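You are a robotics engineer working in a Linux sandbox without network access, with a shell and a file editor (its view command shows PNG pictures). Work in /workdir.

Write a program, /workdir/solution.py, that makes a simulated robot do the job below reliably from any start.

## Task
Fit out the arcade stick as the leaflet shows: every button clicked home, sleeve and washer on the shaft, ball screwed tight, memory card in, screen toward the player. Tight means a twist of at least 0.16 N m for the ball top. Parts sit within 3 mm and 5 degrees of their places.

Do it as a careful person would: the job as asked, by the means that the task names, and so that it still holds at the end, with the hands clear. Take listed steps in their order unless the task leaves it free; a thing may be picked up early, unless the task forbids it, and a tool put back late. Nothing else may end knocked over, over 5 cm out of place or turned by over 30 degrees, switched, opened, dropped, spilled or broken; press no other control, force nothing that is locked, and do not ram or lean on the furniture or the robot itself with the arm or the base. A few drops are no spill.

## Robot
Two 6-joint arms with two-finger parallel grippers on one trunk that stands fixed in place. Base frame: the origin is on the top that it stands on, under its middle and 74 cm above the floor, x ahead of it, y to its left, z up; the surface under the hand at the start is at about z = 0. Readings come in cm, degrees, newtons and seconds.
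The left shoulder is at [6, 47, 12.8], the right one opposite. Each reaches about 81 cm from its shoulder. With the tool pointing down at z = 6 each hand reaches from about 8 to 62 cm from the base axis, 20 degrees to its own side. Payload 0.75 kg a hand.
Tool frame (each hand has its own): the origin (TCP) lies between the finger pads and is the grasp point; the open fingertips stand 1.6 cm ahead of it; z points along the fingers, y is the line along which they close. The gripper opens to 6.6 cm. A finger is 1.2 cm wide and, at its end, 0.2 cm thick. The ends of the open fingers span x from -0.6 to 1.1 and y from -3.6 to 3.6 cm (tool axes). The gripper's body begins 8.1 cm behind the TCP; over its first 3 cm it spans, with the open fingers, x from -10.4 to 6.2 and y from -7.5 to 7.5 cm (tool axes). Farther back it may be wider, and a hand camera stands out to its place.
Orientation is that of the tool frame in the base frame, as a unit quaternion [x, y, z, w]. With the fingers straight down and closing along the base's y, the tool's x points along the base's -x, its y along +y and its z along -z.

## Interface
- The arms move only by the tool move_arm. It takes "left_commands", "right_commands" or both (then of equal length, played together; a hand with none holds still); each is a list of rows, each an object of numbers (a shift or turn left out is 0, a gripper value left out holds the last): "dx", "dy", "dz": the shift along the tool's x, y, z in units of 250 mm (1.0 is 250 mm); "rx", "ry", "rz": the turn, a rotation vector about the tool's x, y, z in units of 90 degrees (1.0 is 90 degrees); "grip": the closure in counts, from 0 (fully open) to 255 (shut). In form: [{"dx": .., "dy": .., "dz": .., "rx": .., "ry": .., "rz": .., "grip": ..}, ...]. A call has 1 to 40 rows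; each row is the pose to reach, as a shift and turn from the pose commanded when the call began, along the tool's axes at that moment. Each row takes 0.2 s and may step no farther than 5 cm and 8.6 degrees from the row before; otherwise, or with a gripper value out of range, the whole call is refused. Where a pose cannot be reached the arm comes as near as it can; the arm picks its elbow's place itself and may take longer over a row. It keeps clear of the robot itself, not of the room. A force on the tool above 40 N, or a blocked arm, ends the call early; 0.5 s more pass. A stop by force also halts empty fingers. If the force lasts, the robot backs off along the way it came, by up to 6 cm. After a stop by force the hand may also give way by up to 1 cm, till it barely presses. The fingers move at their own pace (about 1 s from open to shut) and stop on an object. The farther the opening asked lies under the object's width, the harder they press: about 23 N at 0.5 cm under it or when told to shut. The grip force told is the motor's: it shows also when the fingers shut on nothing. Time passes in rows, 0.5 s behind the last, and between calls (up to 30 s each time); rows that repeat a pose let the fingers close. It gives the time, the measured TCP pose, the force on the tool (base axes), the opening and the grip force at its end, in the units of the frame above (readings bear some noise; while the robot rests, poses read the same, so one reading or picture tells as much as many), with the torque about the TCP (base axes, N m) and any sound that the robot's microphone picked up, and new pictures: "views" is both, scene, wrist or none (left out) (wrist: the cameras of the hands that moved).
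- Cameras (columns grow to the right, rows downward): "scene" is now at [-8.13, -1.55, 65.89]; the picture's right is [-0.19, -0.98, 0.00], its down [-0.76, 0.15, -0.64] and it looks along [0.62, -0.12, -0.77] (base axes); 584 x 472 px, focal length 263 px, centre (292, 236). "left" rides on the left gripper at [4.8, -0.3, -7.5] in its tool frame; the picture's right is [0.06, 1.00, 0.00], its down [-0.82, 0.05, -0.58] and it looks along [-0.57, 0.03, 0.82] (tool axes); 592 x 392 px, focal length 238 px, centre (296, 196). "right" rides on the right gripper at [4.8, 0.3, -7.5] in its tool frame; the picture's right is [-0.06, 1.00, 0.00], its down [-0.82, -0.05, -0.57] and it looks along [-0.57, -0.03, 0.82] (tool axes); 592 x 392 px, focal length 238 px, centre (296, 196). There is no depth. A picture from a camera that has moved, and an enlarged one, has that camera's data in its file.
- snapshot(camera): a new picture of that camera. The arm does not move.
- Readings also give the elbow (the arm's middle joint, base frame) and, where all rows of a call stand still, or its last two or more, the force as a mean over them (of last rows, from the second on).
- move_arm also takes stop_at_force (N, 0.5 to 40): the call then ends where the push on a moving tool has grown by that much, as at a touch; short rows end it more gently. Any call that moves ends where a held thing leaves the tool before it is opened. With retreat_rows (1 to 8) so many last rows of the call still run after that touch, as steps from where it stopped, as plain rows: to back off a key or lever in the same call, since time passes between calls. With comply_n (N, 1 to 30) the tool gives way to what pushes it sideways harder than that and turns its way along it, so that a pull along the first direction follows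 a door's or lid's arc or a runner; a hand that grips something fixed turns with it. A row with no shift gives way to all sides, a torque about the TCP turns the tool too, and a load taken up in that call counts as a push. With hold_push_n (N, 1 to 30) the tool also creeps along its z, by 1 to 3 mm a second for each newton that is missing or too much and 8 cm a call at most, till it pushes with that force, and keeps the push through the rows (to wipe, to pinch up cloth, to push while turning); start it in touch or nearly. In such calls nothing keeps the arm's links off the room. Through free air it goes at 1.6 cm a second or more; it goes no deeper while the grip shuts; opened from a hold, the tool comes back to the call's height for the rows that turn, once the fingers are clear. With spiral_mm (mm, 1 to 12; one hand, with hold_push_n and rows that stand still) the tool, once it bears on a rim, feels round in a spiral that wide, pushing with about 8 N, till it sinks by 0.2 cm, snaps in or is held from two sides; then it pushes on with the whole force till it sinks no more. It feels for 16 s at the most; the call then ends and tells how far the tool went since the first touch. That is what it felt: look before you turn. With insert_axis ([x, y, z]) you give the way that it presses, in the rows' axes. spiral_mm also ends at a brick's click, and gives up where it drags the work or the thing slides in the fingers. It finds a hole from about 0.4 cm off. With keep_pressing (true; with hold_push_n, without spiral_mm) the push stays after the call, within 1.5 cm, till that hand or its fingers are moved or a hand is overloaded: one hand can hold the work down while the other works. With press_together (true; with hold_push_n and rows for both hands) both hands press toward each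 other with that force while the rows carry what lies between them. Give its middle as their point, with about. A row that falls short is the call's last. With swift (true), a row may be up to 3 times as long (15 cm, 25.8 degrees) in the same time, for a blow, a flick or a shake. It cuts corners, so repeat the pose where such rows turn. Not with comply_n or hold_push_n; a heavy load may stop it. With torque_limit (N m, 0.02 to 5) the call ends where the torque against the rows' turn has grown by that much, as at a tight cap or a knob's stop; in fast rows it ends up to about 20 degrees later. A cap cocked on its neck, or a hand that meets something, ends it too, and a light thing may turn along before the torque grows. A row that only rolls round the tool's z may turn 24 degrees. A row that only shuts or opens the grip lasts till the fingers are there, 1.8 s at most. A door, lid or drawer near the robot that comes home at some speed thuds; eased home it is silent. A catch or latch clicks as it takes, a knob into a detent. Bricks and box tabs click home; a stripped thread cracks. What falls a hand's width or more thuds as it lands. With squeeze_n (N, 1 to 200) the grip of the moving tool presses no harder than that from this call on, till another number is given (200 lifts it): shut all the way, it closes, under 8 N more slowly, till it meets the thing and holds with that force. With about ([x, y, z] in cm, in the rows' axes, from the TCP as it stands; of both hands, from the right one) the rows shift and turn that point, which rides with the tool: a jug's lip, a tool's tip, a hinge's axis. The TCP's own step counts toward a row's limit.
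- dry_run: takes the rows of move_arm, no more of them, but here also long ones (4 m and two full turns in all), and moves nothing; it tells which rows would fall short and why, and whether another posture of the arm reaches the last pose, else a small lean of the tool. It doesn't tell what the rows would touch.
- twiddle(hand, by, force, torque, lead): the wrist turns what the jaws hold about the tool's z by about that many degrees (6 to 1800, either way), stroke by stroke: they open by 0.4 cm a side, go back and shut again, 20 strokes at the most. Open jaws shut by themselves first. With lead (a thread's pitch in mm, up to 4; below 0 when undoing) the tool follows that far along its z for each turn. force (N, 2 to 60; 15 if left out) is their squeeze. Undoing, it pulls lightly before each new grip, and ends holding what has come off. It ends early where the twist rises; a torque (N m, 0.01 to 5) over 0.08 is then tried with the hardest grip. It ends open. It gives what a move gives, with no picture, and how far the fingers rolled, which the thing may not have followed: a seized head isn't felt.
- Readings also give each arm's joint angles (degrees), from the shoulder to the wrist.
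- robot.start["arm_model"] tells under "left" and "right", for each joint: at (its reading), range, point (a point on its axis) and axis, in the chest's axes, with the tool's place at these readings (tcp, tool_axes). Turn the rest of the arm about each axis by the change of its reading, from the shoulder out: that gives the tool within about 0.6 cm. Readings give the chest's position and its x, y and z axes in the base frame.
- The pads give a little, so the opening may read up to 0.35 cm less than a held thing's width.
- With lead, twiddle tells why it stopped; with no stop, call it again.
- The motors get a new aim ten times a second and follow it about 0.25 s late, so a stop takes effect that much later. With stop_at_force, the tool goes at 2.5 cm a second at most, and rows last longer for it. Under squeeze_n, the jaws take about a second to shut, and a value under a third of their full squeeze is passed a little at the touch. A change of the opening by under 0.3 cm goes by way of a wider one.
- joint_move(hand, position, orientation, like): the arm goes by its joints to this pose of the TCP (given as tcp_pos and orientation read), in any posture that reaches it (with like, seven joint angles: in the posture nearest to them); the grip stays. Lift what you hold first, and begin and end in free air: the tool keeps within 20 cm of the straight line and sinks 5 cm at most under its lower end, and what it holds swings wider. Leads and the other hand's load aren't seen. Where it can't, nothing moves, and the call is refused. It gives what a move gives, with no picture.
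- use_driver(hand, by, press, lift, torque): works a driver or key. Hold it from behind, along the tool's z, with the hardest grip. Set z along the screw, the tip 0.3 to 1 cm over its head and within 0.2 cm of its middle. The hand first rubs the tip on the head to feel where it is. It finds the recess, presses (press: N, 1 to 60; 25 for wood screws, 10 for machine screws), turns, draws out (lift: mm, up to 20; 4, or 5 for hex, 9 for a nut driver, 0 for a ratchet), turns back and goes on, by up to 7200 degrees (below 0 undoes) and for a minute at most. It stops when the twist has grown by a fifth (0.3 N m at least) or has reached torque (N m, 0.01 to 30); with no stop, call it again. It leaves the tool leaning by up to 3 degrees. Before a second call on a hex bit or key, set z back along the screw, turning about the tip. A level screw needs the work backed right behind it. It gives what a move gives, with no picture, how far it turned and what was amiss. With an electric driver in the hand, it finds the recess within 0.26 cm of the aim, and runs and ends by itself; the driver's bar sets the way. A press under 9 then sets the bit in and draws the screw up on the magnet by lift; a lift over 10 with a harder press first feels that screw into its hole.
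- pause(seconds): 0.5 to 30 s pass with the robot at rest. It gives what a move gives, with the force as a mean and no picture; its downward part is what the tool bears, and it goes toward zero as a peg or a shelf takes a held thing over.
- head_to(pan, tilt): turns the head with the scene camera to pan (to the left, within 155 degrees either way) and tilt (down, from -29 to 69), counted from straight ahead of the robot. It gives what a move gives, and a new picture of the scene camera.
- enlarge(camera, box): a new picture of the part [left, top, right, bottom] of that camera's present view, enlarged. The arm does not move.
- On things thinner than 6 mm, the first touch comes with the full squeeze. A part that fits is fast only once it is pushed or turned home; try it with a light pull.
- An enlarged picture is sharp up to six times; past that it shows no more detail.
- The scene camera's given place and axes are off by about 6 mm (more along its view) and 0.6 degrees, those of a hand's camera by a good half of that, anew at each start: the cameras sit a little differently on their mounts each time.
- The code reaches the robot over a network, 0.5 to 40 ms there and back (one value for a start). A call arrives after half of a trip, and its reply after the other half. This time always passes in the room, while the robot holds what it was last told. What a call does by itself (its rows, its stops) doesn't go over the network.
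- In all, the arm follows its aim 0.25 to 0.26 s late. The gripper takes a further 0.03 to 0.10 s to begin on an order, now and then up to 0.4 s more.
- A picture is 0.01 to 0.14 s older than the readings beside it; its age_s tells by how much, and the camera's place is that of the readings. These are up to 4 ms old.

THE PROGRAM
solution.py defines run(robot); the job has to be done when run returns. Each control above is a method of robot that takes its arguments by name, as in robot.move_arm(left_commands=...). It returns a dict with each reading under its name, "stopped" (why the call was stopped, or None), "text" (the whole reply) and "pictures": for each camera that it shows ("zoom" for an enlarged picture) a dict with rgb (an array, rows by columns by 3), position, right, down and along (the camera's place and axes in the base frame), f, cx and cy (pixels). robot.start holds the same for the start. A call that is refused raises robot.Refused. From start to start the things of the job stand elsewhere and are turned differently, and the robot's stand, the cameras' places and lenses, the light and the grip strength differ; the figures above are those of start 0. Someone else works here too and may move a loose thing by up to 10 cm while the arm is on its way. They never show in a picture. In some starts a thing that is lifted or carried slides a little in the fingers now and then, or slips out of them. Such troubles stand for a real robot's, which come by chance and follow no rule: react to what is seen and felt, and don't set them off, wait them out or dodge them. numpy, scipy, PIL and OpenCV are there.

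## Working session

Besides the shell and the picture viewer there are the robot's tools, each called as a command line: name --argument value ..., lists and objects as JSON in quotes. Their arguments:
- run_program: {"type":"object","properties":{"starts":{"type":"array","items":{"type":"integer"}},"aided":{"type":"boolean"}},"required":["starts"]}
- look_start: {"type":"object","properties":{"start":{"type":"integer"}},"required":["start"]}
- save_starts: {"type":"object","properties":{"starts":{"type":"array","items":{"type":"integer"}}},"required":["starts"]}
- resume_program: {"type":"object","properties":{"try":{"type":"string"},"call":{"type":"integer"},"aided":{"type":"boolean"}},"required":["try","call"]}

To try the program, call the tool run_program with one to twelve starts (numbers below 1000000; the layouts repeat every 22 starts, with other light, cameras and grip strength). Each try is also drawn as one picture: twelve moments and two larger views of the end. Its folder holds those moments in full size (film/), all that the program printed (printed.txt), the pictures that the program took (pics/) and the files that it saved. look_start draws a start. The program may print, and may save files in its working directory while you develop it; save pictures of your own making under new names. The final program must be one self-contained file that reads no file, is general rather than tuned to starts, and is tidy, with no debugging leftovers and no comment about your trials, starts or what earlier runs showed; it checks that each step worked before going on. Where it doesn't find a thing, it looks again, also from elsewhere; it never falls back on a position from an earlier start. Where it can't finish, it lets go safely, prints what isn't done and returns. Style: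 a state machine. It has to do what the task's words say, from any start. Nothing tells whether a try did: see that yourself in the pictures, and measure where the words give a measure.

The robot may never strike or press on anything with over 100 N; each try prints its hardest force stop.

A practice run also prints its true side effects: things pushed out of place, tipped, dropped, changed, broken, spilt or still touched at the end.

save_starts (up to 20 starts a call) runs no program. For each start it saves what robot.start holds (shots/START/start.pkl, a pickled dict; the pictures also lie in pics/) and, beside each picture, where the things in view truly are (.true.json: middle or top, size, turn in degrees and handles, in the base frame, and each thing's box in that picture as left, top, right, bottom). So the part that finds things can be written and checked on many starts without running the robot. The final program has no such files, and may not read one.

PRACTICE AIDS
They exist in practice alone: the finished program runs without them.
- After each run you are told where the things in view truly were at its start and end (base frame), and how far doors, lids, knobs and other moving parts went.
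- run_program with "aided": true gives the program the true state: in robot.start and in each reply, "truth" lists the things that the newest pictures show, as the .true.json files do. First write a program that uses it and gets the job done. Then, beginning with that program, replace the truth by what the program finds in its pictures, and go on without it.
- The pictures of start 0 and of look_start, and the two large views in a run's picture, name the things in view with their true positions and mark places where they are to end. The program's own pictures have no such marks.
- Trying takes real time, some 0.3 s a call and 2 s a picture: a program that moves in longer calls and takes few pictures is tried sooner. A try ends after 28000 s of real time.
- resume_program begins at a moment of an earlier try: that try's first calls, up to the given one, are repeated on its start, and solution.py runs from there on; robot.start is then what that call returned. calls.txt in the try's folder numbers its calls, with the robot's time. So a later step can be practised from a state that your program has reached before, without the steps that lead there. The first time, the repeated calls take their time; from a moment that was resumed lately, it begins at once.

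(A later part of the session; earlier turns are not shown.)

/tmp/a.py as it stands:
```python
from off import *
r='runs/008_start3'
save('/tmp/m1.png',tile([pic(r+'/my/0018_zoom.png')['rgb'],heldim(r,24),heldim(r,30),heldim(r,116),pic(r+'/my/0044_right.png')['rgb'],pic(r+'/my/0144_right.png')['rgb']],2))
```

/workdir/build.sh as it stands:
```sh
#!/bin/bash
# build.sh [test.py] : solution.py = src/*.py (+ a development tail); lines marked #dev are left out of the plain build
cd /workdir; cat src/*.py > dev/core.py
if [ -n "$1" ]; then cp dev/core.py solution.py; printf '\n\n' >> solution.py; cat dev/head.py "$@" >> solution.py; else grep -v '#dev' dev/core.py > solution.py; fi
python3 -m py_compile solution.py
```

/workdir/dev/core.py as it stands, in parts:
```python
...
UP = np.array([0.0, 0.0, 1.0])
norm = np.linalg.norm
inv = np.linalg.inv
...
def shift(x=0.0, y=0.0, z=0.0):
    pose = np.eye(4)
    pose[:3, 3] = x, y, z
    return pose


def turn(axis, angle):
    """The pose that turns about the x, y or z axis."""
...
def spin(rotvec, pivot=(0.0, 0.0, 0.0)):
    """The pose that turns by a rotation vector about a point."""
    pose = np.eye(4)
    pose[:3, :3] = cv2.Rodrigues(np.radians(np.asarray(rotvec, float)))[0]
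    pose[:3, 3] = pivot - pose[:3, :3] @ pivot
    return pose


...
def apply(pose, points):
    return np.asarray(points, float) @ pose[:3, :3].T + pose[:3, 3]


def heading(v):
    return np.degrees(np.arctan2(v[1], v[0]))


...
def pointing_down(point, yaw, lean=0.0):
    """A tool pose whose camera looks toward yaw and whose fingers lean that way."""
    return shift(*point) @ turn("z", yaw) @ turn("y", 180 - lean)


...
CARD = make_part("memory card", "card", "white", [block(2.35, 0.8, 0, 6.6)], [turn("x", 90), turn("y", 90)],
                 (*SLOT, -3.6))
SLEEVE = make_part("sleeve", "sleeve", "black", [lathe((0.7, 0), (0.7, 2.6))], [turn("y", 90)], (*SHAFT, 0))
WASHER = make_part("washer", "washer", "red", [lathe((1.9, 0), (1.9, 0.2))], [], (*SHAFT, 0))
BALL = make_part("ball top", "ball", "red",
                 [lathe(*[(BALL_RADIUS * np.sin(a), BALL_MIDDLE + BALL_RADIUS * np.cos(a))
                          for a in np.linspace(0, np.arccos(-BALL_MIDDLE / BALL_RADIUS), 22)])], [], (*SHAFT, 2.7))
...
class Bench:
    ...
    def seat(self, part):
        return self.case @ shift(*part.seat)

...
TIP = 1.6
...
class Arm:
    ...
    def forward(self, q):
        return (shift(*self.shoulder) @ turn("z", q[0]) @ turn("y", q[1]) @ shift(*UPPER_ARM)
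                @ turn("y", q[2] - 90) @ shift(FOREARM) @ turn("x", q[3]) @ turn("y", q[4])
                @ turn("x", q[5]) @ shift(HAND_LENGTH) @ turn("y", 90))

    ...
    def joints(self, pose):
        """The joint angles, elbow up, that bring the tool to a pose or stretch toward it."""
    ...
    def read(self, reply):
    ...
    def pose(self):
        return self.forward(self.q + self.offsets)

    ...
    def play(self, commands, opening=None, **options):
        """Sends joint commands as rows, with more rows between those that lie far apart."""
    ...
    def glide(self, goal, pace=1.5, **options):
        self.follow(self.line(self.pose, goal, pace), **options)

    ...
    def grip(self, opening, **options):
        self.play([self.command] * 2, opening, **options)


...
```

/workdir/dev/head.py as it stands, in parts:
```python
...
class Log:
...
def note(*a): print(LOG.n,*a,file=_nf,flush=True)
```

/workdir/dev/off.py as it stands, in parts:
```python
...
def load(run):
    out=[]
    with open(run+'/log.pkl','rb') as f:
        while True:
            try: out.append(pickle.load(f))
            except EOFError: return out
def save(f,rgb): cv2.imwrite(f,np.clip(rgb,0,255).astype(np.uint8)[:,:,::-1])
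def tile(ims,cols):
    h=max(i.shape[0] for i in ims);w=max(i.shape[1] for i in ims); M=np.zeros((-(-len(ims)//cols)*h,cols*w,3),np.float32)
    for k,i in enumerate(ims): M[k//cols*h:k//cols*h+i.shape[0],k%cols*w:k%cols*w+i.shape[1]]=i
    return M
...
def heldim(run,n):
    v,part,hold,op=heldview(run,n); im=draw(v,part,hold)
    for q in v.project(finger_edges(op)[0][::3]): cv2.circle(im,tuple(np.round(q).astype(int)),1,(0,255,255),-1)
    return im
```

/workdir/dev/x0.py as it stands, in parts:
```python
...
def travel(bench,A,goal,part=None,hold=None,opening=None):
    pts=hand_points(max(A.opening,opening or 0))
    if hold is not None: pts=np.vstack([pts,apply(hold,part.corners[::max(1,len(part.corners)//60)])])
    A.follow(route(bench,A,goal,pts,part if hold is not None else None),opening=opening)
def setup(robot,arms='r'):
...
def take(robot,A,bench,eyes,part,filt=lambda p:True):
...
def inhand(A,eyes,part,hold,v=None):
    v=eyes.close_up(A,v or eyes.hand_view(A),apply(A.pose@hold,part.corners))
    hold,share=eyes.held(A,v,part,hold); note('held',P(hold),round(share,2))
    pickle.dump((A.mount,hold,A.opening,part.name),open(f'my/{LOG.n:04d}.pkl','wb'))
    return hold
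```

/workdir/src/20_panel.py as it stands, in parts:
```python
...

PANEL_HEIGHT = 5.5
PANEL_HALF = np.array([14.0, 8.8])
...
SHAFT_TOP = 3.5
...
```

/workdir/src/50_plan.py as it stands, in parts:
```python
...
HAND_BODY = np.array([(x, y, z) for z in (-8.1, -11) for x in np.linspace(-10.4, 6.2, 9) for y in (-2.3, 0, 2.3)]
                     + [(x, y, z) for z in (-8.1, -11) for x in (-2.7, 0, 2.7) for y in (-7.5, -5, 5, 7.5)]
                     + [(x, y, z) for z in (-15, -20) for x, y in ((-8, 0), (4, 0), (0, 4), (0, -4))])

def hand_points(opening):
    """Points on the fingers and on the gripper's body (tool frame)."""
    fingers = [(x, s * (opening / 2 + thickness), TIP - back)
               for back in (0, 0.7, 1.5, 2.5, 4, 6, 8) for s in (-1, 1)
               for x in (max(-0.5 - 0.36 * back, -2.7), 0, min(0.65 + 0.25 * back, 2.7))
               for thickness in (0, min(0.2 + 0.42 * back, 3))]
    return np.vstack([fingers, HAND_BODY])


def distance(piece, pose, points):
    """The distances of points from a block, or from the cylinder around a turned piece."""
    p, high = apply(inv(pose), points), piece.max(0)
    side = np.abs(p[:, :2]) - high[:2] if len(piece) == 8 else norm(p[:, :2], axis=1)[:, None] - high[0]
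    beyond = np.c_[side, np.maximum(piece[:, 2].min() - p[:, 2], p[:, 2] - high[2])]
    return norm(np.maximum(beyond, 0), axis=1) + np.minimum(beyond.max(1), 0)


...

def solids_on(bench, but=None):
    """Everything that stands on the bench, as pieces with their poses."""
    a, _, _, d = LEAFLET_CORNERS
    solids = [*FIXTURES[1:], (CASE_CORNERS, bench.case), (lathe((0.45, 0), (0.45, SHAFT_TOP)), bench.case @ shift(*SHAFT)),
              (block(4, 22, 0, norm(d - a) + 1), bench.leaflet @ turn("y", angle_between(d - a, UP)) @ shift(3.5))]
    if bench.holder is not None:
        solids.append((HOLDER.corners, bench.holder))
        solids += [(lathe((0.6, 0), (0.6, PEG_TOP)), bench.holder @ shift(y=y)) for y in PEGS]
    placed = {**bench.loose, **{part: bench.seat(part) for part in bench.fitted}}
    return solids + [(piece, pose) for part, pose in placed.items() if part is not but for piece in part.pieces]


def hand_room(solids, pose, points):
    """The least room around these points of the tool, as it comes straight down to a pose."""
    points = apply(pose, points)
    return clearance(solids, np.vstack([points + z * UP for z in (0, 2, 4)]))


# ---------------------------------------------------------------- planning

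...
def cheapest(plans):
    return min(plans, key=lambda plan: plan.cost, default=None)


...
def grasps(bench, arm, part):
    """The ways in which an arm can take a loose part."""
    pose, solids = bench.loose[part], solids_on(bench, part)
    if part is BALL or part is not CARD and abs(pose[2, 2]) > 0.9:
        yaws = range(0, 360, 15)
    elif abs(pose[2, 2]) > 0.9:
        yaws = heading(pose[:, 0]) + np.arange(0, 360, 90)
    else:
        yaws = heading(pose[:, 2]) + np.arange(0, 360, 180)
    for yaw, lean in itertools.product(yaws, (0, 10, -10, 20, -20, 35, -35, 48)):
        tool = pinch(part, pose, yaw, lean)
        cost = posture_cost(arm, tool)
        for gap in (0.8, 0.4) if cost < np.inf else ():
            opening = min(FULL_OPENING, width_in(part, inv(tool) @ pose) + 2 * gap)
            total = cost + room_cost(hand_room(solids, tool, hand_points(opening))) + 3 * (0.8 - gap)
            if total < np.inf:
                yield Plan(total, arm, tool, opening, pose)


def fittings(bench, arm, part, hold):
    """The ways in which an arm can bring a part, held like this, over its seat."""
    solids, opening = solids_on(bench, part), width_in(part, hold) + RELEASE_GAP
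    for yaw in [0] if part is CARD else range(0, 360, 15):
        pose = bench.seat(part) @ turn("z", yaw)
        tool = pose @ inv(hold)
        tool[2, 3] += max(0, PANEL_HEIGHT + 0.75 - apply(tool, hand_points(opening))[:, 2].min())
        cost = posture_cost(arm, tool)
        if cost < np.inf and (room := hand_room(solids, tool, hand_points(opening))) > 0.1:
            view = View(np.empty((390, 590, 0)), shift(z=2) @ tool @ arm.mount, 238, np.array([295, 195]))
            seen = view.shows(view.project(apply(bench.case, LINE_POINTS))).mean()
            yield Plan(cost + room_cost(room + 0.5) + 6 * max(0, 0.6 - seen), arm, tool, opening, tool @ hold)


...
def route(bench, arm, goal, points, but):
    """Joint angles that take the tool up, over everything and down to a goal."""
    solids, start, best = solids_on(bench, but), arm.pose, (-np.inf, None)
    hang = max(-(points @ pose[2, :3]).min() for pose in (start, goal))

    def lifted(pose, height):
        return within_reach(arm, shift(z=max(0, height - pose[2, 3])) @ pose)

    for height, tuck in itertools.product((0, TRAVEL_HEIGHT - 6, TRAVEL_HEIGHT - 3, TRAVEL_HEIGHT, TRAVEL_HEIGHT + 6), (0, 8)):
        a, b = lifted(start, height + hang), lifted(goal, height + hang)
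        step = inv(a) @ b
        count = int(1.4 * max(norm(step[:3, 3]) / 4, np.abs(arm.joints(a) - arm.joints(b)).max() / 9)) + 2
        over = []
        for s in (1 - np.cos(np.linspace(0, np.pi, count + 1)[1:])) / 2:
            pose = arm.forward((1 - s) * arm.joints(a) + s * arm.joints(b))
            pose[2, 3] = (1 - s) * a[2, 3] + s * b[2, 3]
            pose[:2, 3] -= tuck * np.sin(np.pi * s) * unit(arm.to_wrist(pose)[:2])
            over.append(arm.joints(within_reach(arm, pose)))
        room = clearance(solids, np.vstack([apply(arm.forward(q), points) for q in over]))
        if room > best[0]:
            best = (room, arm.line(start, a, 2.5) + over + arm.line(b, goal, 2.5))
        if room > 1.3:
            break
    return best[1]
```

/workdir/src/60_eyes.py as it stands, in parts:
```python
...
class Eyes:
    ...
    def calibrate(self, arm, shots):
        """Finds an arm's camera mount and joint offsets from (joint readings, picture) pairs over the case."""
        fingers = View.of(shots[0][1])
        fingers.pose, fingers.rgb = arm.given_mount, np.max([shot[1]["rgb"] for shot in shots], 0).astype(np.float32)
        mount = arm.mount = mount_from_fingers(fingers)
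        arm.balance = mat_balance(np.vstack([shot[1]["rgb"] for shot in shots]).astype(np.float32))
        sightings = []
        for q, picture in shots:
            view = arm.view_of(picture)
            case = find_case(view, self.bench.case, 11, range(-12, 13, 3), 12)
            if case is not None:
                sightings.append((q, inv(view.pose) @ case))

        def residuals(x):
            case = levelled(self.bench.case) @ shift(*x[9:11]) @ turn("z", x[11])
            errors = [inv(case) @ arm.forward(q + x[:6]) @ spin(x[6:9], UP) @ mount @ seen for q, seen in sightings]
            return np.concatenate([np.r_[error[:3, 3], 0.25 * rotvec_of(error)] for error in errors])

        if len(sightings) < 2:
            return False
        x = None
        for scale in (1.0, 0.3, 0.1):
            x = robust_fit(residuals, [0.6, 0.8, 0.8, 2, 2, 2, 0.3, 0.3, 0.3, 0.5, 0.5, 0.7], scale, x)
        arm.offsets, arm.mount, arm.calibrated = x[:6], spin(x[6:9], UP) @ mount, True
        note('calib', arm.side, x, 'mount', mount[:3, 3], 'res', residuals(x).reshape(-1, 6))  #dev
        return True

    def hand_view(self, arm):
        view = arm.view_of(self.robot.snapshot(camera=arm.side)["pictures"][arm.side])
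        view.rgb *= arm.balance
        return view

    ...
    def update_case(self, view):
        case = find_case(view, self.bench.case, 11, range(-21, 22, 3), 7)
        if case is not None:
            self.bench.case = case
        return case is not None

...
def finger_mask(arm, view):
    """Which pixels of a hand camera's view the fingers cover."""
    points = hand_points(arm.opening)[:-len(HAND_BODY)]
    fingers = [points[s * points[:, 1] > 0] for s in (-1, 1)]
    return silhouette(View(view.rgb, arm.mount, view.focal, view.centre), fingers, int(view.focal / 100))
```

View /tmp/m1.png

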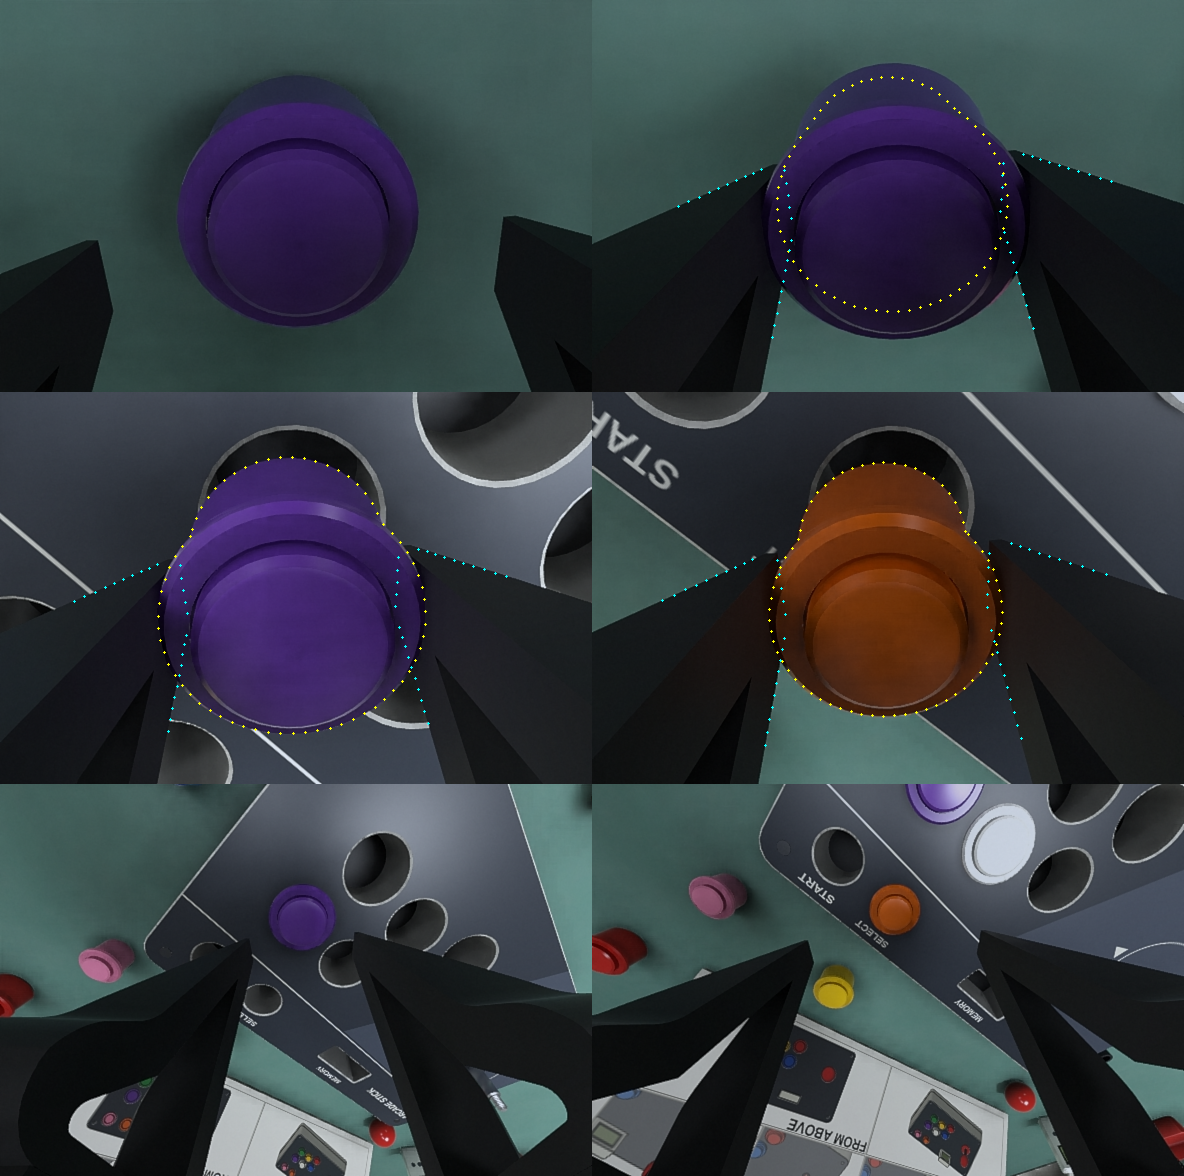

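```bash
cd /workdir && sed -i 's/^PANEL_HEIGHT = 5.5/PANEL_HEIGHT = 5.4/' src/20_panel.py && python3 - <<'E'
s=open('src/60_eyes.py').read()
s=s.replace("@ spin(x[6:9], UP) @ mount @ seen for q, seen in sightings]","@ shift(*x[12:]) @ spin(x[6:9], UP) @ mount @ seen\n                      for q, seen in sightings]").replace("0.5, 0.5, 0.7], scale, x)","0.5, 0.5, 0.7, 0.3, 0.3], scale, x)").replace("'res', residuals(x).reshape(-1, 6))","'res', np.abs(residuals(x)).reshape(-1, 6).max(0))")
open('src/60_eyes.py','w').write(s)
s=open('src/50_plan.py').read()
a=s.index("def distance("); b=s.index("def solids_on")
s=s[:a]+'''class Solids:
    """Blocks, and cylinders around turned pieces, each given with its pose."""

    def __init__(self, solids):
        self.frames = np.array([inv(pose) for _, pose in solids])
        self.low, self.high = (np.array([end(piece, 0) for piece, _ in solids])[:, None] for end in (np.min, np.max))
        self.round = np.array([len(piece) > 8 for piece, _ in solids])

    def distances(self, points, which):
        frames, high, turned = self.frames[which], self.high[which], self.round[which]
        p = points @ frames[:, :3, :3].transpose(0, 2, 1) + frames[:, None, :3, 3]
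        beyond = np.maximum(self.low[which] - p, p - high)
        beyond[turned, :, :2] = norm(p[turned, :, :2], axis=2, keepdims=True) - high[turned, :, :1] - [0, 99]
        return norm(np.maximum(beyond, 0), axis=2) + np.minimum(beyond.max(2), 0)

    def clearance(self, points):
        """How near the points come to any solid, up to 3 cm."""
        middle = points.mean(0, keepdims=True)
        near = self.distances(middle, np.s_[:])[:, 0] < norm(points - middle, axis=1).max() + 3
        return self.distances(points, near).min(initial=3)

    def room(self, pose, opening):
        """The least room around the hand as it comes straight down to a pose."""
        return min(self.clearance(np.vstack([apply(pose, points) + z * UP for z in (0, 2, 4)]))
                   for points in (finger_points(opening), HAND_BODY))


'''+s[b:]
a=s.index("def hand_room("); b=s.index("# ---------------------------------------------------------------- planning")
s=s[:a]+s[b:]
s=s.replace("    return solids + [(piece, pose) for part, pose in placed.items() if part is not but for piece in part.pieces]","    return Solids(solids + [(piece, pose) for part, pose in placed.items() if part is not but for piece in part.pieces])")
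s=s.replace("hand_room(solids, tool, hand_points(opening))","solids.room(tool, opening)").replace("apply(tool, hand_points(opening))","apply(tool, finger_points(opening))")
s=s.replace("room = clearance(solids, np.vstack([apply(arm.forward(q), points) for q in over]))","room = min(solids.clearance(apply(arm.forward(q), points)) for q in over)")
a=s.index("def hand_points("); b=s.index("class Solids")
s=s[:a]+'''def finger_points(opening):
    return np.array([(x, s * (opening / 2 + thickness), TIP - back)
                     for back in (0, 0.7, 1.5, 2.5, 4, 6, 8) for s in (-1, 1)
                     for x in (max(-0.5 - 0.36 * back, -2.7), 0, min(0.65 + 0.25 * back, 2.7))
                     for thickness in (0, min(0.2 + 0.42 * back, 3))])


'''+s[b:]
open('src/50_plan.py','w').write(s)
s=open('src/60_eyes.py').read()
s=s.replace("hand_points(arm.opening)[:-len(HAND_BODY)]","finger_points(arm.opening)")
open('src/60_eyes.py','w').write(s)
s=open('dev/x0.py').read()
s=s.replace("pts=hand_points(max(A.opening,opening or 0))","pts=np.vstack([finger_points(max(A.opening,opening or 0)),HAND_BODY])")
open('dev/x0.py','w').write(s)
E
cat > dev/t3.py <<'E'
def run(robot):
    robot=Log(robot); L,A,bench,eyes=setup(robot)
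    travel(bench,A,pointing_down((12,-18,9),90))
    for w in (6.6,4.5,2.5,1.0):
        A.grip(w); eyes.hand_view(A); note('fingers',A.opening)
    A.grip(0)
    spot=lambda z: pointing_down(apply(bench.case,[-3.5,-6.3,TIP+z]),40)
    travel(bench,A,spot(2)); A.glide(spot(0.6)); eyes.update_case(eyes.hand_view(A)); A.glide(spot(0.4)); last=0.4; o=[]
    for z in (0.2,0,-0.2,-0.4):
        A.play([A.command+A.joints(spot(z))-A.joints(spot(last))]*2); last=z; o.append([apply(inv(bench.case)@A.pose,[0,0,TIP])[2],A.force[2]])
    eyes.update_case(eyes.hand_view(A)); note('touch',A.opening,*np.array(o),apply(inv(bench.case)@A.pose,[0,0,TIP])); A.glide(spot(3))
    for part in (CARD,SLEEVE,WASHER,BALL):
        if part not in bench.loose: continue
        g=cheapest(grasps(bench,A,part))
        if g is None or g.cost>2.5: continue
        hold=take(robot,A,bench,eyes,part); back=A.pose
        inhand(A,eyes,part,hold)
        plan=cheapest(fittings(bench,A,part,hold))
        if plan is not None:
            yaw=heading((inv(bench.case)@plan.pose)[:,0]); entry=0 if part is CARD else SHAFT_TOP
            goal=lambda z:bench.case@shift(*part.seat[:2],entry+z)@turn('z',yaw)@inv(hold)
            travel(bench,A,goal(2.5),part,hold); eyes.update_case(eyes.hand_view(A)); A.glide(goal(0.5))
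            v=eyes.hand_view(A); eyes.update_case(v); inhand(A,eyes,part,hold,v); pickle.dump(inv(A.pose)@bench.case,open(f'my/{LOG.n:04d}_case.pkl','wb'))
            travel(bench,A,back,part,hold)
        A.glide(shift(z=-3.9)@back); A.grip(6.6); A.glide(back)
E
./build.sh dev/x0.py dev/t3.py; sed -i 's/hand_points(6.6)/HAND_BODY/' /tmp/a.py
```

```text
(no output)
```

run_program --starts '[0,1,5,7]' --aided true

```text
start 0: the program ran to its end; ended at 97 s after 76 calls; force stops 0; side effects: none; picture: runs/009_start0/film.png
truly, at the start (base frame, cm): arcade stick case middle [26.4, -18.9, 4.5], turned 179.0 degrees; shaft sleeve middle [36.0, 13.1, 1.3], turned -81.0 degrees; dust washer middle [25.0, -3.0, 1.9], turned -89.0 degrees; memory card middle [33.3, 17.3, 3.3], turned 4.0 degrees; large red button middle [43.9, -41.3, 1.5], turned -6.0 degrees; large yellow button middle [48.3, -21.7, 1.5], turned 59.0 degrees; large green button middle [36.5, -37.3, 1.5], turned -29.0 degrees; large blue button middle [41.8, -3.7, 1.5], turned 20.0 degrees; large white button middle [47.4, -31.8, 1.5], turned -69.0 degrees; large purple button middle [16.5, -38.0, 1.5], turned -53.0 degrees; small orange button middle [37.5, 1.7, 1.5], turned 71.0 degrees; small pink button middle [47.1, -8.2, 1.5], turned -80.0 degrees; ball top middle [47.7, -1.9, 1.6], turned 18.0 degrees; red scrap tray middle [41.3, 34.0, 1.3], turned -90.0 degrees; new fan middle [28.3, 35.5, 2.8], turned -90.0 degrees; fan holder middle [28.3, 35.5, 0.9], turned -90.0 degrees
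truly, at the end (base frame, cm): arcade stick case middle [26.4, -18.9, 4.5], turned 179.0 degrees; shaft sleeve middle [36.0, 13.1, 1.3], turned -81.0 degrees; dust washer middle [24.1, -2.7, 1.9], turned -89.0 degrees; memory card middle [33.3, 17.3, 3.3], turned 4.0 degrees; large yellow button middle [48.3, -21.7, 1.5], turned 59.0 degrees; large green button middle [36.5, -37.3, 1.5], turned -29.0 degrees; large blue button middle [41.8, -3.7, 1.5], turned 20.0 degrees; large white button middle [47.4, -31.8, 1.5], turned -69.0 degrees; large purple button middle [16.5, -38.0, 1.5], turned -53.0 degrees; small orange button middle [37.5, 1.7, 1.5], turned 71.0 degrees; small pink button middle [47.1, -8.2, 1.5], turned -80.0 degrees; ball top middle [47.7, -2.1, 1.6], turned 18.0 degrees; leaflet middle [63.5, -11.9, 13.3], turned -89.0 degrees; peg holder middle [24.1, -2.6, 1.2], turned -89.0 degrees; new fan middle [28.3, 35.5, 2.8], turned -90.0 degrees; fan holder middle [28.3, 35.5, 0.9], turned -90.0 degrees

start 1: the program ran to its end; ended at 133 s after 93 calls; force stops 0; side effects: none; picture: runs/009_start1/film.png
truly, at the start (base frame, cm): arcade stick case middle [29.2, -13.5, 4.5], turned -89.0 degrees; shaft sleeve middle [22.8, 15.9, 1.3], turned -179.0 degrees; dust washer middle [25.4, 4.8, 1.9], turned -90.0 degrees; memory card middle [43.6, -5.8, 3.3], turned 135.0 degrees; large red button middle [44.8, -15.6, 1.5], turned -73.0 degrees; large yellow button middle [15.3, -30.3, 1.5], turned 115.0 degrees; large green button middle [35.8, -46.3, 1.5], turned 92.0 degrees; large blue button middle [16.2, -2.1, 1.5], turned -87.0 degrees; large white button middle [42.2, -27.9, 1.5], turned -176.0 degrees; large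 purple button middle [16.3, -16.6, 1.5], turned 75.0 degrees; small orange button middle [39.5, -34.1, 1.5], turned 125.0 degrees; small pink button middle [2.0, -33.5, 1.5], turned 80.0 degrees; ball top middle [42.8, 0.7, 1.6], turned -175.0 degrees; peg holder middle [25.4, 4.8, 1.2], turned -90.0 degrees; leaflet middle [59.2, -14.0, 13.3], turned -90.0 degrees; new fan middle [23.3, 35.5, 2.8], turned -90.0 degrees
truly, at the end (base frame, cm): arcade stick case middle [29.2, -13.5, 4.5], turned -89.0 degrees; shaft sleeve middle [22.7, 15.7, 1.3], turned -171.0 degrees; dust washer middle [26.4, 4.6, 1.9], turned -90.0 degrees; memory card middle [43.4, -6.2, 3.3], turned 134.0 degrees; large yellow button middle [15.3, -30.3, 1.5], turned 115.0 degrees; large blue button middle [16.2, -2.1, 1.5], turned -87.0 degrees; large white button middle [42.2, -27.9, 1.5], turned -176.0 degrees; large purple button middle [16.3, -16.6, 1.5], turned 75.0 degrees; small orange button middle [39.5, -34.1, 1.5], turned 125.0 degrees; small pink button middle [2.0, -33.5, 1.5], turned 80.0 degrees; ball top middle [42.8, 0.7, 1.6], turned -175.0 degrees; peg holder middle [26.4, 4.5, 1.2], turned -90.0 degrees; new fan middle [23.3, 35.5, 2.8], turned -90.0 degrees; fan holder middle [23.3, 35.5, 0.9], turned -90.0 degrees; red scrap tray middle [36.3, 34.0, 1.3], turned -90.0 degrees; leaflet middle [59.1, 53.0, 13.3], turned -90.0 degrees

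start 5: the program ran to its end; ended at 169 s after 117 calls; force stops 0; side effects: none; picture: runs/009_start5/film.png
truly, at the start (base frame, cm): arcade stick case middle [27.8, -13.4, 4.5], turned -89.0 degrees; shaft sleeve middle [8.6, -18.0, 1.3], turned -26.0 degrees; dust washer middle [23.5, 10.6, 1.9], turned -94.0 degrees; memory card middle [38.1, 9.7, 3.3], turned -110.0 degrees; large red button middle [13.1, -30.5, 1.5], turned 118.0 degrees; large yellow button middle [29.9, -32.2, 1.5], turned -99.0 degrees; large green button middle [25.8, -46.8, 1.5], turned -52.0 degrees; large blue button middle [53.7, -43.9, 1.5], turned -171.0 degrees; large white button middle [40.0, -36.1, 1.5], turned 150.0 degrees; large purple button middle [13.5, -11.0, 1.5], turned 54.0 degrees; small orange button middle [25.0, -38.8, 1.5], turned 1.0 degrees; small pink button middle [40.8, -17.1, 1.5], turned -130.0 degrees; ball top middle [11.2, 2.7, 1.6], turned -14.0 degrees; leaflet middle [59.2, 53.0, 13.3], turned -90.0 degrees; red scrap tray middle [36.3, 34.0, 1.3], turned -90.0 degrees; new fan middle [23.3, 35.5, 2.8], turned -90.0 degrees
truly, at the end (base frame, cm): arcade stick case middle [27.8, -13.4, 4.5], turned -89.0 degrees; shaft sleeve middle [8.6, -18.0, 1.3], turned -9.0 degrees; dust washer middle [23.3, 10.4, 1.9], turned -91.0 degrees; memory card middle [38.2, 9.7, 3.3], turned -110.0 degrees; large red button middle [13.1, -30.5, 1.5], turned 118.0 degrees; large blue button middle [53.7, -43.9, 1.5], turned -171.0 degrees; large white button middle [40.0, -36.1, 1.5], turned 150.0 degrees; large purple button middle [13.5, -11.0, 1.5], turned 54.0 degrees; small pink button middle [40.8, -17.1, 1.5], turned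 -130.0 degrees; ball top middle [11.1, 2.4, 1.6], turned -14.0 degrees; peg holder middle [23.5, 10.6, 1.2], turned -93.0 degrees; new fan middle [23.3, 35.5, 2.8], turned -90.0 degrees; fan holder middle [23.3, 35.5, 0.9], turned -90.0 degrees; red scrap tray middle [36.3, 34.0, 1.3], turned -90.0 degrees; leaflet middle [59.2, 53.0, 13.3], turned -90.0 degrees

start 7: the program ran to its end; ended at 137 s after 96 calls; force stops 0; side effects: none; picture: runs/009_start7/film.png
truly, at the start (base frame, cm): arcade stick case middle [27.9, -13.1, 4.5], turned -91.0 degrees; shaft sleeve middle [37.6, 7.8, 1.3], turned 62.0 degrees; dust washer middle [22.1, 10.2, 1.9], turned -95.0 degrees; memory card middle [5.6, -8.4, 3.3], turned -109.0 degrees; large red button middle [18.3, -37.8, 1.5], turned 8.0 degrees; large yellow button middle [30.6, -31.8, 1.5], turned 65.0 degrees; large green button middle [44.0, -32.6, 1.5], turned -86.0 degrees; large blue button middle [42.3, -26.1, 1.5], turned -7.0 degrees; large white button middle [44.2, -18.2, 1.5], turned 87.0 degrees; large purple button middle [38.4, -34.6, 1.5], turned -1.0 degrees; small orange button middle [44.3, -13.1, 1.5], turned 111.0 degrees; small pink button middle [27.7, -43.5, 1.5], turned 45.0 degrees; ball top middle [36.9, 13.8, 1.6], turned 13.0 degrees; peg holder middle [22.1, 10.2, 1.2], turned -95.0 degrees; leaflet middle [58.7, -11.0, 13.3], turned -92.0 degrees; new fan middle [23.3, 35.5, 2.8], turned -90.0 degrees
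truly, at the end (base frame, cm): arcade stick case middle [27.9, -13.1, 4.5], turned -91.0 degrees; shaft sleeve middle [37.8, 7.3, 1.3], turned 61.0 degrees; dust washer middle [21.2, 10.3, 1.9], turned -93.0 degrees; memory card middle [5.6, -8.3, 3.3], turned -109.0 degrees; large red button middle [18.3, -37.8, 1.5], turned 8.0 degrees; large green button middle [44.0, -32.6, 1.5], turned -86.0 degrees; large blue button middle [42.3, -26.1, 1.5], turned -7.0 degrees; large white button middle [44.2, -18.2, 1.5], turned 87.0 degrees; large purple button middle [38.4, -34.6, 1.5], turned -1.0 degrees; small orange button middle [44.3, -13.1, 1.5], turned 111.0 degrees; ball top middle [36.9, 13.8, 1.6], turned 13.0 degrees; peg holder middle [21.2, 10.4, 1.2], turned -95.0 degrees; new fan middle [23.3, 35.5, 2.8], turned -90.0 degrees; fan holder middle [23.3, 35.5, 0.9], turned -90.0 degrees; red scrap tray middle [36.3, 34.0, 1.3], turned -90.0 degrees; leaflet middle [59.1, 53.0, 13.3], turned -90.0 degrees
```

```bash
cd /workdir && for s in 0 1 5 7; do echo == $s; grep -v "survey\|fingers\|at grasp" runs/009_start$s/notes.txt | sed 's/np.float64//g; s/, 0\.0//g'; done
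```

```text
== 0
13 calib right [-0.47  0.41 -0.61  0.41  2.33  0.05 -0.04  0.08  0.    0.85  0.24 -0.02  0.16 -0.06] mount [ 4.59  0.76 -7.62] res [0.03 0.02 0.04 0.06 0.05 0.01]
32 touch 0.0 [0.13 1.8 ] [0.13 3.7 ] [0.12 6.4 ] [0.12 6.1 ] [-3.64 -6.32  0.13]
33 plan washer 0.85 [25.6  -2.56  3.07  0.   -0.  ] 5.399552262005557 0.4
35 see [24.69 -2.58  2.01  0.    0.  ] True [(1.24), (1.38)]
38 see [24.67 -2.55  1.92  0.03  0.  ] True [(1.27), (1.41)]
44 gripped 3.68 22.9 hold [ 0.02  0.03  0.74 -0.53 -0.02]
47 held [ 0.06  0.01  0.79 -0.51 -0.15] 0.65
52 held [ 0.06  0.01  0.8  -0.55 -0.52] 0.65
56 plan ball top 1.65 [ 48.32  -1.52   2.06  14.14 -14.14] 5.088036847473065 0.12
58 see [47.61 -1.63 -0.13 -0.   -0.  ] True [(1.42)]
61 see [47.76 -1.52 -0.11 -0.    0.  ] True [(1.23)]
64 gripped 3.15 22.9 hold [ 0.67  0.12  1.92 -0.23 20.15]
67 held [ 0.84 -0.02  1.7  -0.43 21.73] 0.27
72 held [ 0.89  0.03  1.59 -0.24 20.7 ] 0.46
== 1
13 calib right [-0.24  0.23 -0.61  0.69  1.59  0.36  0.16  0.22  0.01  0.44 -0.62 -0.01  0.24 -0.1 ] mount [ 3.93  0.19 -6.61] res [0.03 0.05 0.04 0.11 0.06 0.02]
32 touch 0.0 [0.19 3.1 ] [0.19 5.9 ] [0.19 7.5 ] [0.2 9.7] [-3.5  -6.16  0.17]
33 plan memory card 0.67 [44.32 -4.95  6.09  7.48 -6.64] 6.301158668722142 0.01
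35 see [43.53 -5.36 -0.22  0.08 -0.1 ] True [(1.25)]
38 see [43.61 -5.26 -0.15  0.07 -0.25] True [(1.2)]
42 gripped 4.58 30.7 hold [ 1.04  0.02  5.19  0.19 10.15]
45 held [ 0.92  0.    5.1  -0.06  9.24] 0.42
50 held [ 0.93  0.    5.11 -0.07  9.52] 0.52
54 plan sleeve 2.34 [22.79 16.14  2.66 33.81 -9.06] 2.9986881345603957 0.04
56 see [22.4  16.56  0.24 -0.02 -0.03] True [(1.28)]
59 see [22.35 16.55  0.32 -0.04 -0.09] True [(0.26), (1.27)]
62 gripped 1.22 30.4 hold [ 0.7   0.06  1.96 -0.36 34.74]
65 held [ 0.68  0.    1.97 -0.1  33.84] 0.33
70 held [ 0.69  0.    1.97  0.06 33.72] 0.26
74 plan washer 1.33 [25.76  5.6   3.12  0.   -0.  ] 5.393812844624335 0.2
76 see [25.08  5.28  2.06 -0.    0.  ] True [(1.21), (1.37)]
79 see [25.09  5.35  1.93 -0.05  0.01] True [(1.22), (1.38)]
81 gripped 3.45 30.5 hold [-0.04  0.06  0.67 -0.01 -0.26]
84 held [-0.12 -0.    0.69  0.01 -0.54] 0.6
89 held [-0.13  0.    0.71  0.09 -1.47] 0.51
== 5
13 calib right [-0.16 -0.09 -0.3   1.36  0.4  -0.43  0.02 -0.05 -0.01  0.02 -0.25 -0.05  0.23  0.01] mount [ 4.37  0.01 -7.21] res [0.01 0.03 0.01 0.03 0.04 0.02]
32 touch 0.0 [0.36 0.7 ] [0.22 1.1 ] [0.17 8.9 ] [ 0.17 13.8 ] [-3.88 -6.23  0.18]
33 plan memory card 2.46 [ 38.38  10.04   5.96  31.71 -14.82] 3.204630668923856 0.01
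35 see [37.97 10.63  0.12  0.    0.  ] True [(1.19)]
38 see [37.92 10.65  0.27 -0.02 -0.08] True [(1.17)]
41 gripped 1.48 23.5 hold [ 2.99 -0.09  4.6   0.65 34.84]
44 held [ 3.01 -0.07  4.52  0.73 34.72] 0.54
50 held [ 2.98 -0.    4.58 -0.09 32.86] 0.43
55 plan sleeve 0.0 [  8.79 -17.8    2.85   0.    -0.  ] 2.998178824388616 0.34
57 see [  8.46 -17.28  -0.01   0.01   0.  ] True [(1.32), (0.86)]
60 see [  8.45 -17.32   0.25  -0.07   0.01] True [(1.21)]
62 gripped 1.29 22.8 hold [-0.02 -0.    2.88  0.21 -0.01]
65 held [ 0.07 -0.02  3.    0.19  0.73] 0.45
70 held [ 0.25 -0.04  2.57  0.59  7.39] 0.16
74 plan washer 2.29 [23.55 10.72  3.12  9.66 -2.59] 5.392506491034576 0.11
76 see [23.24 11.21  2.24 -0.01  0.  ] True [(1.14), (1.34)]
79 see [23.23 11.24  2.16 -0.   -0.01] True [(1.19), (1.38)]
82 gripped 3.59 22.7 hold [ 0.09 -0.08  0.78 -0.19 10.2 ]
85 held [ 0.02 -0.01  0.8  -0.01  9.98] 0.63
90 held [ 0.02 -0.    0.79  0.15 10.02] 0.62
94 plan ball top 0.03 [11.42  2.99  2.    0.   -0.  ] 5.091025076849699 0.36
96 see [11.21  3.44 -0.12 -0.    0.  ] True [(1.45)]
99 see [11.19  3.42  0.08 -0.   -0.  ] True [(1.22)]
105 gripped 3.08 23.4 hold [ 0.16 -0.1   1.9   0.09  0.59]
108 held [ 0.34 -0.06  1.79  0.09  2.05] 0.31
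113 held [ 0.32 -0.01  1.76  0.13 -0.43] 0.39
== 7
13 calib right [-0.31  0.02 -0.21  1.34  1.28 -0.32 -0.14  0.07 -0.01 -0.02 -0.38 -0.03  0.26  0.01] mount [ 4.1   0.21 -6.99] res [0.01 0.05 0.04 0.11 0.01 0.02]
32 touch 0.0 [0.39 0.6 ] [0.12 0.3 ] [0.12 8.6 ] [ 0.12 12.6 ] [-3.73 -6.26  0.13]
33 plan memory card 1.0 [ 5.65 -8.4   5.96  9.47 -3.23] 3.2086594918338998 0.05
35 see [ 5.37 -7.88 -0.05 -0.01  0.04] True [(1.37), (0.48), (0.6)]
38 see [ 5.3  -7.91  0.18 -0.03  0.04] True [(1.27)]
40 gripped 1.49 33.5 hold [ 1.09 -0.02  6.04 -0.09 10.15]
43 held [ 0.95  0.01  6.1  -0.83 10.51] 0.41
48 held [ 0.96  0.02  6.07 -0.49 10.33] 0.41
52 plan sleeve 2.0 [ 37.57   7.68   2.78  17.32 -10.  ] 2.9984196138670187 0.06
54 see [37.34  8.13  0.17 -0.03 -0.02] True [(1.31), (0.66)]
57 see [37.34  8.13  0.17 -0.03 -0.02] False [(0.77), (0.2)]
61 gripped 1.28 32.7 hold [ 0.47  0.07  2.   -0.44 20.15]
64 held [ 0.33 -0.02  1.91  0.07 19.98] 0.3
69 held [ 0.36 -0.03  1.93  0.27 21.36] 0.24
73 plan washer 2.39 [22.21 10.18  3.06  9.66 -2.59] 5.39986498007281 0.11
75 see [21.82 10.57  2.16 -0.01  0.  ] True [(0.83), (1.39)]
78 see [21.78 10.57  2.17  0.02 -0.04] True [(1.2), (1.4)]
84 gripped 3.61 32.9 hold [-0.05 -0.08  0.75 -0.49  9.99]
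87 held [-0.14 -0.02  0.78  0.69  9.61] 0.64
92 held [-0.14 -0.01  0.78  0.77  9.56] 0.63
```

```bash
cd /workdir && cat >> dev/off.py <<'E'
def moves(run):
    last={}
    for n,name,kw,r in load(run):
        for t in r.get('truth',[]):
            k=t['name']
            if k=='leaflet' or 'centre' not in t: continue
            x=np.r_[t['centre'],t.get('tilt',0)/30]
            if k in last and np.abs(x-last[k][1]).max()>0.15: print(' ',k,last[k][0],'->',n,last[k][1][:3],x[:3],t.get('tilt'))
            last[k]=(n,x)
E
cat > /tmp/a.py <<'E'
from off import *
moves('runs/009_start0')
R='runs/009_start%d'
save('/tmp/m1.png',tile([heldim(R%s,n) for s,n in ((1,50),(7,48),(5,65),(5,70),(0,52),(5,113))],2)*1.3)
E
./py /tmp/a.py
```

```text
  dust washer 44 -> 45 [25.  -3.1  1.9] [25.  -3.   5.9] 1
  dust washer 47 -> 48 [25.  -3.   5.9] [ 35.5 -17.7  10.9] 1
  dust washer 49 -> 50 [ 35.5 -17.7  10.9] [ 35.3 -17.7   9.5] 0
  dust washer 52 -> 53 [ 35.3 -17.7   9.4] [25.  -3.1  5.7] 1
  dust washer 53 -> 54 [25.  -3.1  5.7] [25.  -3.1  1.9] 1
  dust washer 54 -> 55 [25.  -3.1  1.9] [24.1 -2.7  1.9] 0
  peg holder 54 -> 55 [25.  -3.   1.2] [24.1 -2.5  1.2] 0
  ball top 63 -> 64 [47.7 -1.9  1.6] [47.9 -2.1  1.6] 0
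  ball top 64 -> 65 [47.9 -2.1  1.6] [47.7 -2.1  4.9] 1
  ball top 67 -> 68 [47.7 -2.1  4.9] [ 35.6 -17.9  12.7] 1
  ball top 69 -> 70 [ 35.6 -17.9  12.7] [ 35.5 -18.   11.1] 0
  ball top 72 -> 73 [ 35.5 -18.   11.1] [47.6 -2.2  4.3] 2
  ball top 73 -> 74 [47.6 -2.2  4.3] [47.7 -2.1  1.7] 1
```

View /tmp/m1.png

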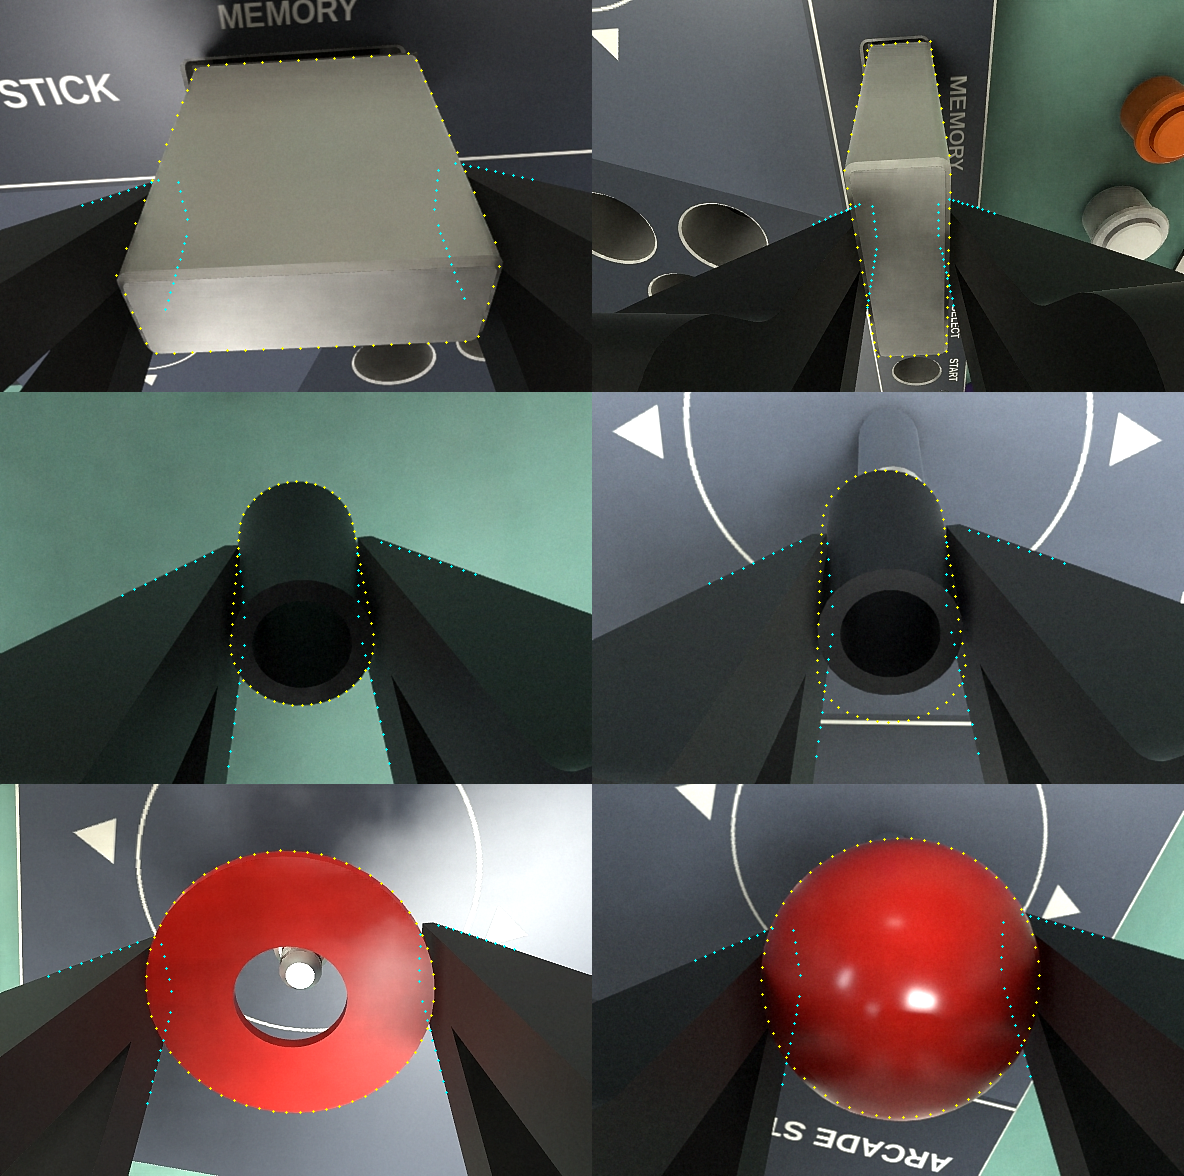

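```bash
cd /workdir && grep -h "at grasp" runs/009_start*/notes.txt; cat > /tmp/a.py <<'E'
from off import *
for n,name,kw,r in load('runs/009_start0'):
    if 33<n<46 and 'right_tcp_pos' in r: print(n,name,len(kw['right_commands']),np.array([kw['right_commands'][-1][k]*25 for k in ('dx','dy','dz')]),r['right_tcp_pos'],r['right_force'],r['right_joint angles'],r['right_grip_width'],r['clock'])
E
./py /tmp/a.py
```

```text
43 at grasp [-0.06 -0.04 -0.22 -0.34  0.44] [ 0.02 -0.03 -0.5  -0.31 -0.35] 5.4
63 at grasp [-0.14 -0.07 -0.11 -0.53  0.52] [-0.01  0.04 -0.1  -0.23  0.16] 5.07
41 at grasp [-0.12 -0.16 -0.47 -0.1   0.25] [ 0.03 -0.05 -0.81 -0.02  0.03] 6.29
61 at grasp [-0.09 -0.16 -0.65 -0.77  0.06] [ 0.04 -0.02 -0.64 -0.19 -0.27] 2.99
80 at grasp [-0.07 -0.02 -0.55 -0.3   0.07] [-0.07 -0.02 -0.55 -0.3   0.07] 5.37
40 at grasp [ 0.05 -0.23 -0.63 -0.56  0.19] [-0.04 -0.06 -0.54  0.08  0.43] 3.2
61 at grasp [0.03 0.01 0.06 0.08 0.05] [0.03 0.01 0.06 0.08 0.05] 3.0
81 at grasp [-0.1  -0.06 -0.47 -0.54  0.13] [-0.07 -0.   -0.48 -0.37  0.14] 5.38
104 at grasp [-0.06 -0.06 -0.13 -0.12  0.06] [-0.01 -0.06 -0.23 -0.06 -0.04] 4.99
39 at grasp [-0.03 -0.01  0.05 -0.2   0.17] [-0.03 -0.01  0.05 -0.2   0.17] 3.25
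60 at grasp [-0.18 -0.09 -0.52 -0.33  0.45] [ 0.02  0.07 -0.75  0.01 -0.15] 3.0
83 at grasp [-0.06 -0.08 -0.45 -0.27  0.11] [-0.06  0.   -0.56 -0.05 -0.15] 5.42
34 move_arm 8 [-2.9  10.14  2.41] [25.48, -1.95, 8.96] [-1.0, -4.0, -0.7] [66.7, 27.9, 0.0, 76.9, -0.2, 73.1, 6.0] 6.6 43.9
36 move_arm 5 [0.99 0.69 4.08] [24.65, -2.01, 5.24] [-0.2, 0.5, 1.9] [67.6, 29.8, 0.0, 81.0, -0.2, 67.5, 6.9] 5.4 46.6
39 move_arm 4 [0.09 0.05 2.28] [24.57, -1.99, 3.01] [1.0, 0.8, 2.0] [67.6, 31.5, 0.0, 82.8, -0.2, 64.1, 7.0] 5.4 49.2
40 move_arm 1 [-0.08 -0.04 -0.  ] [24.66, -2.02, 2.83] [0.8, 0.9, 1.4] [67.7, 31.5, 0.0, 83.1, -0.6, 63.5, 7.2] 5.4 49.9
41 move_arm 1 [-0.05  0.1  -0.  ] [24.53, -1.98, 2.81] [0.3, -0.6, 1.2] [67.8, 31.5, 0.0, 83.1, -0.6, 63.5, 7.4] 5.4 50.6
42 move_arm 1 [-0.09 -0.1  -0.  ] [24.53, -1.98, 2.8] [-1.0, -1.0, 1.9] [67.9, 31.5, 0.0, 83.1, -0.6, 63.5, 7.4] 5.4 51.3
43 move_arm 1 [-0.08 -0.07 -0.  ] [24.65, -1.98, 2.74] [-0.6, -1.3, 0.9] [67.9, 31.6, 0.0, 83.1, -1.0, 63.4, 7.4] 5.4 52.0
44 move_arm 2 [-0.  0.  0.] [24.65, -1.94, 2.73] [-0.6, -0.5, 5.8] [67.9, 31.6, 0.0, 83.1, -0.9, 63.2, 7.4] 3.68 53.3
45 move_arm 6 [-0.56 -0.14 -6.06] [24.66, -1.91, 6.78] [-0.1, -1.1, -3.1] [67.7, 29.0, 0.0, 79.2, -0.4, 70.2, 7.0] 3.68 55.1
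```

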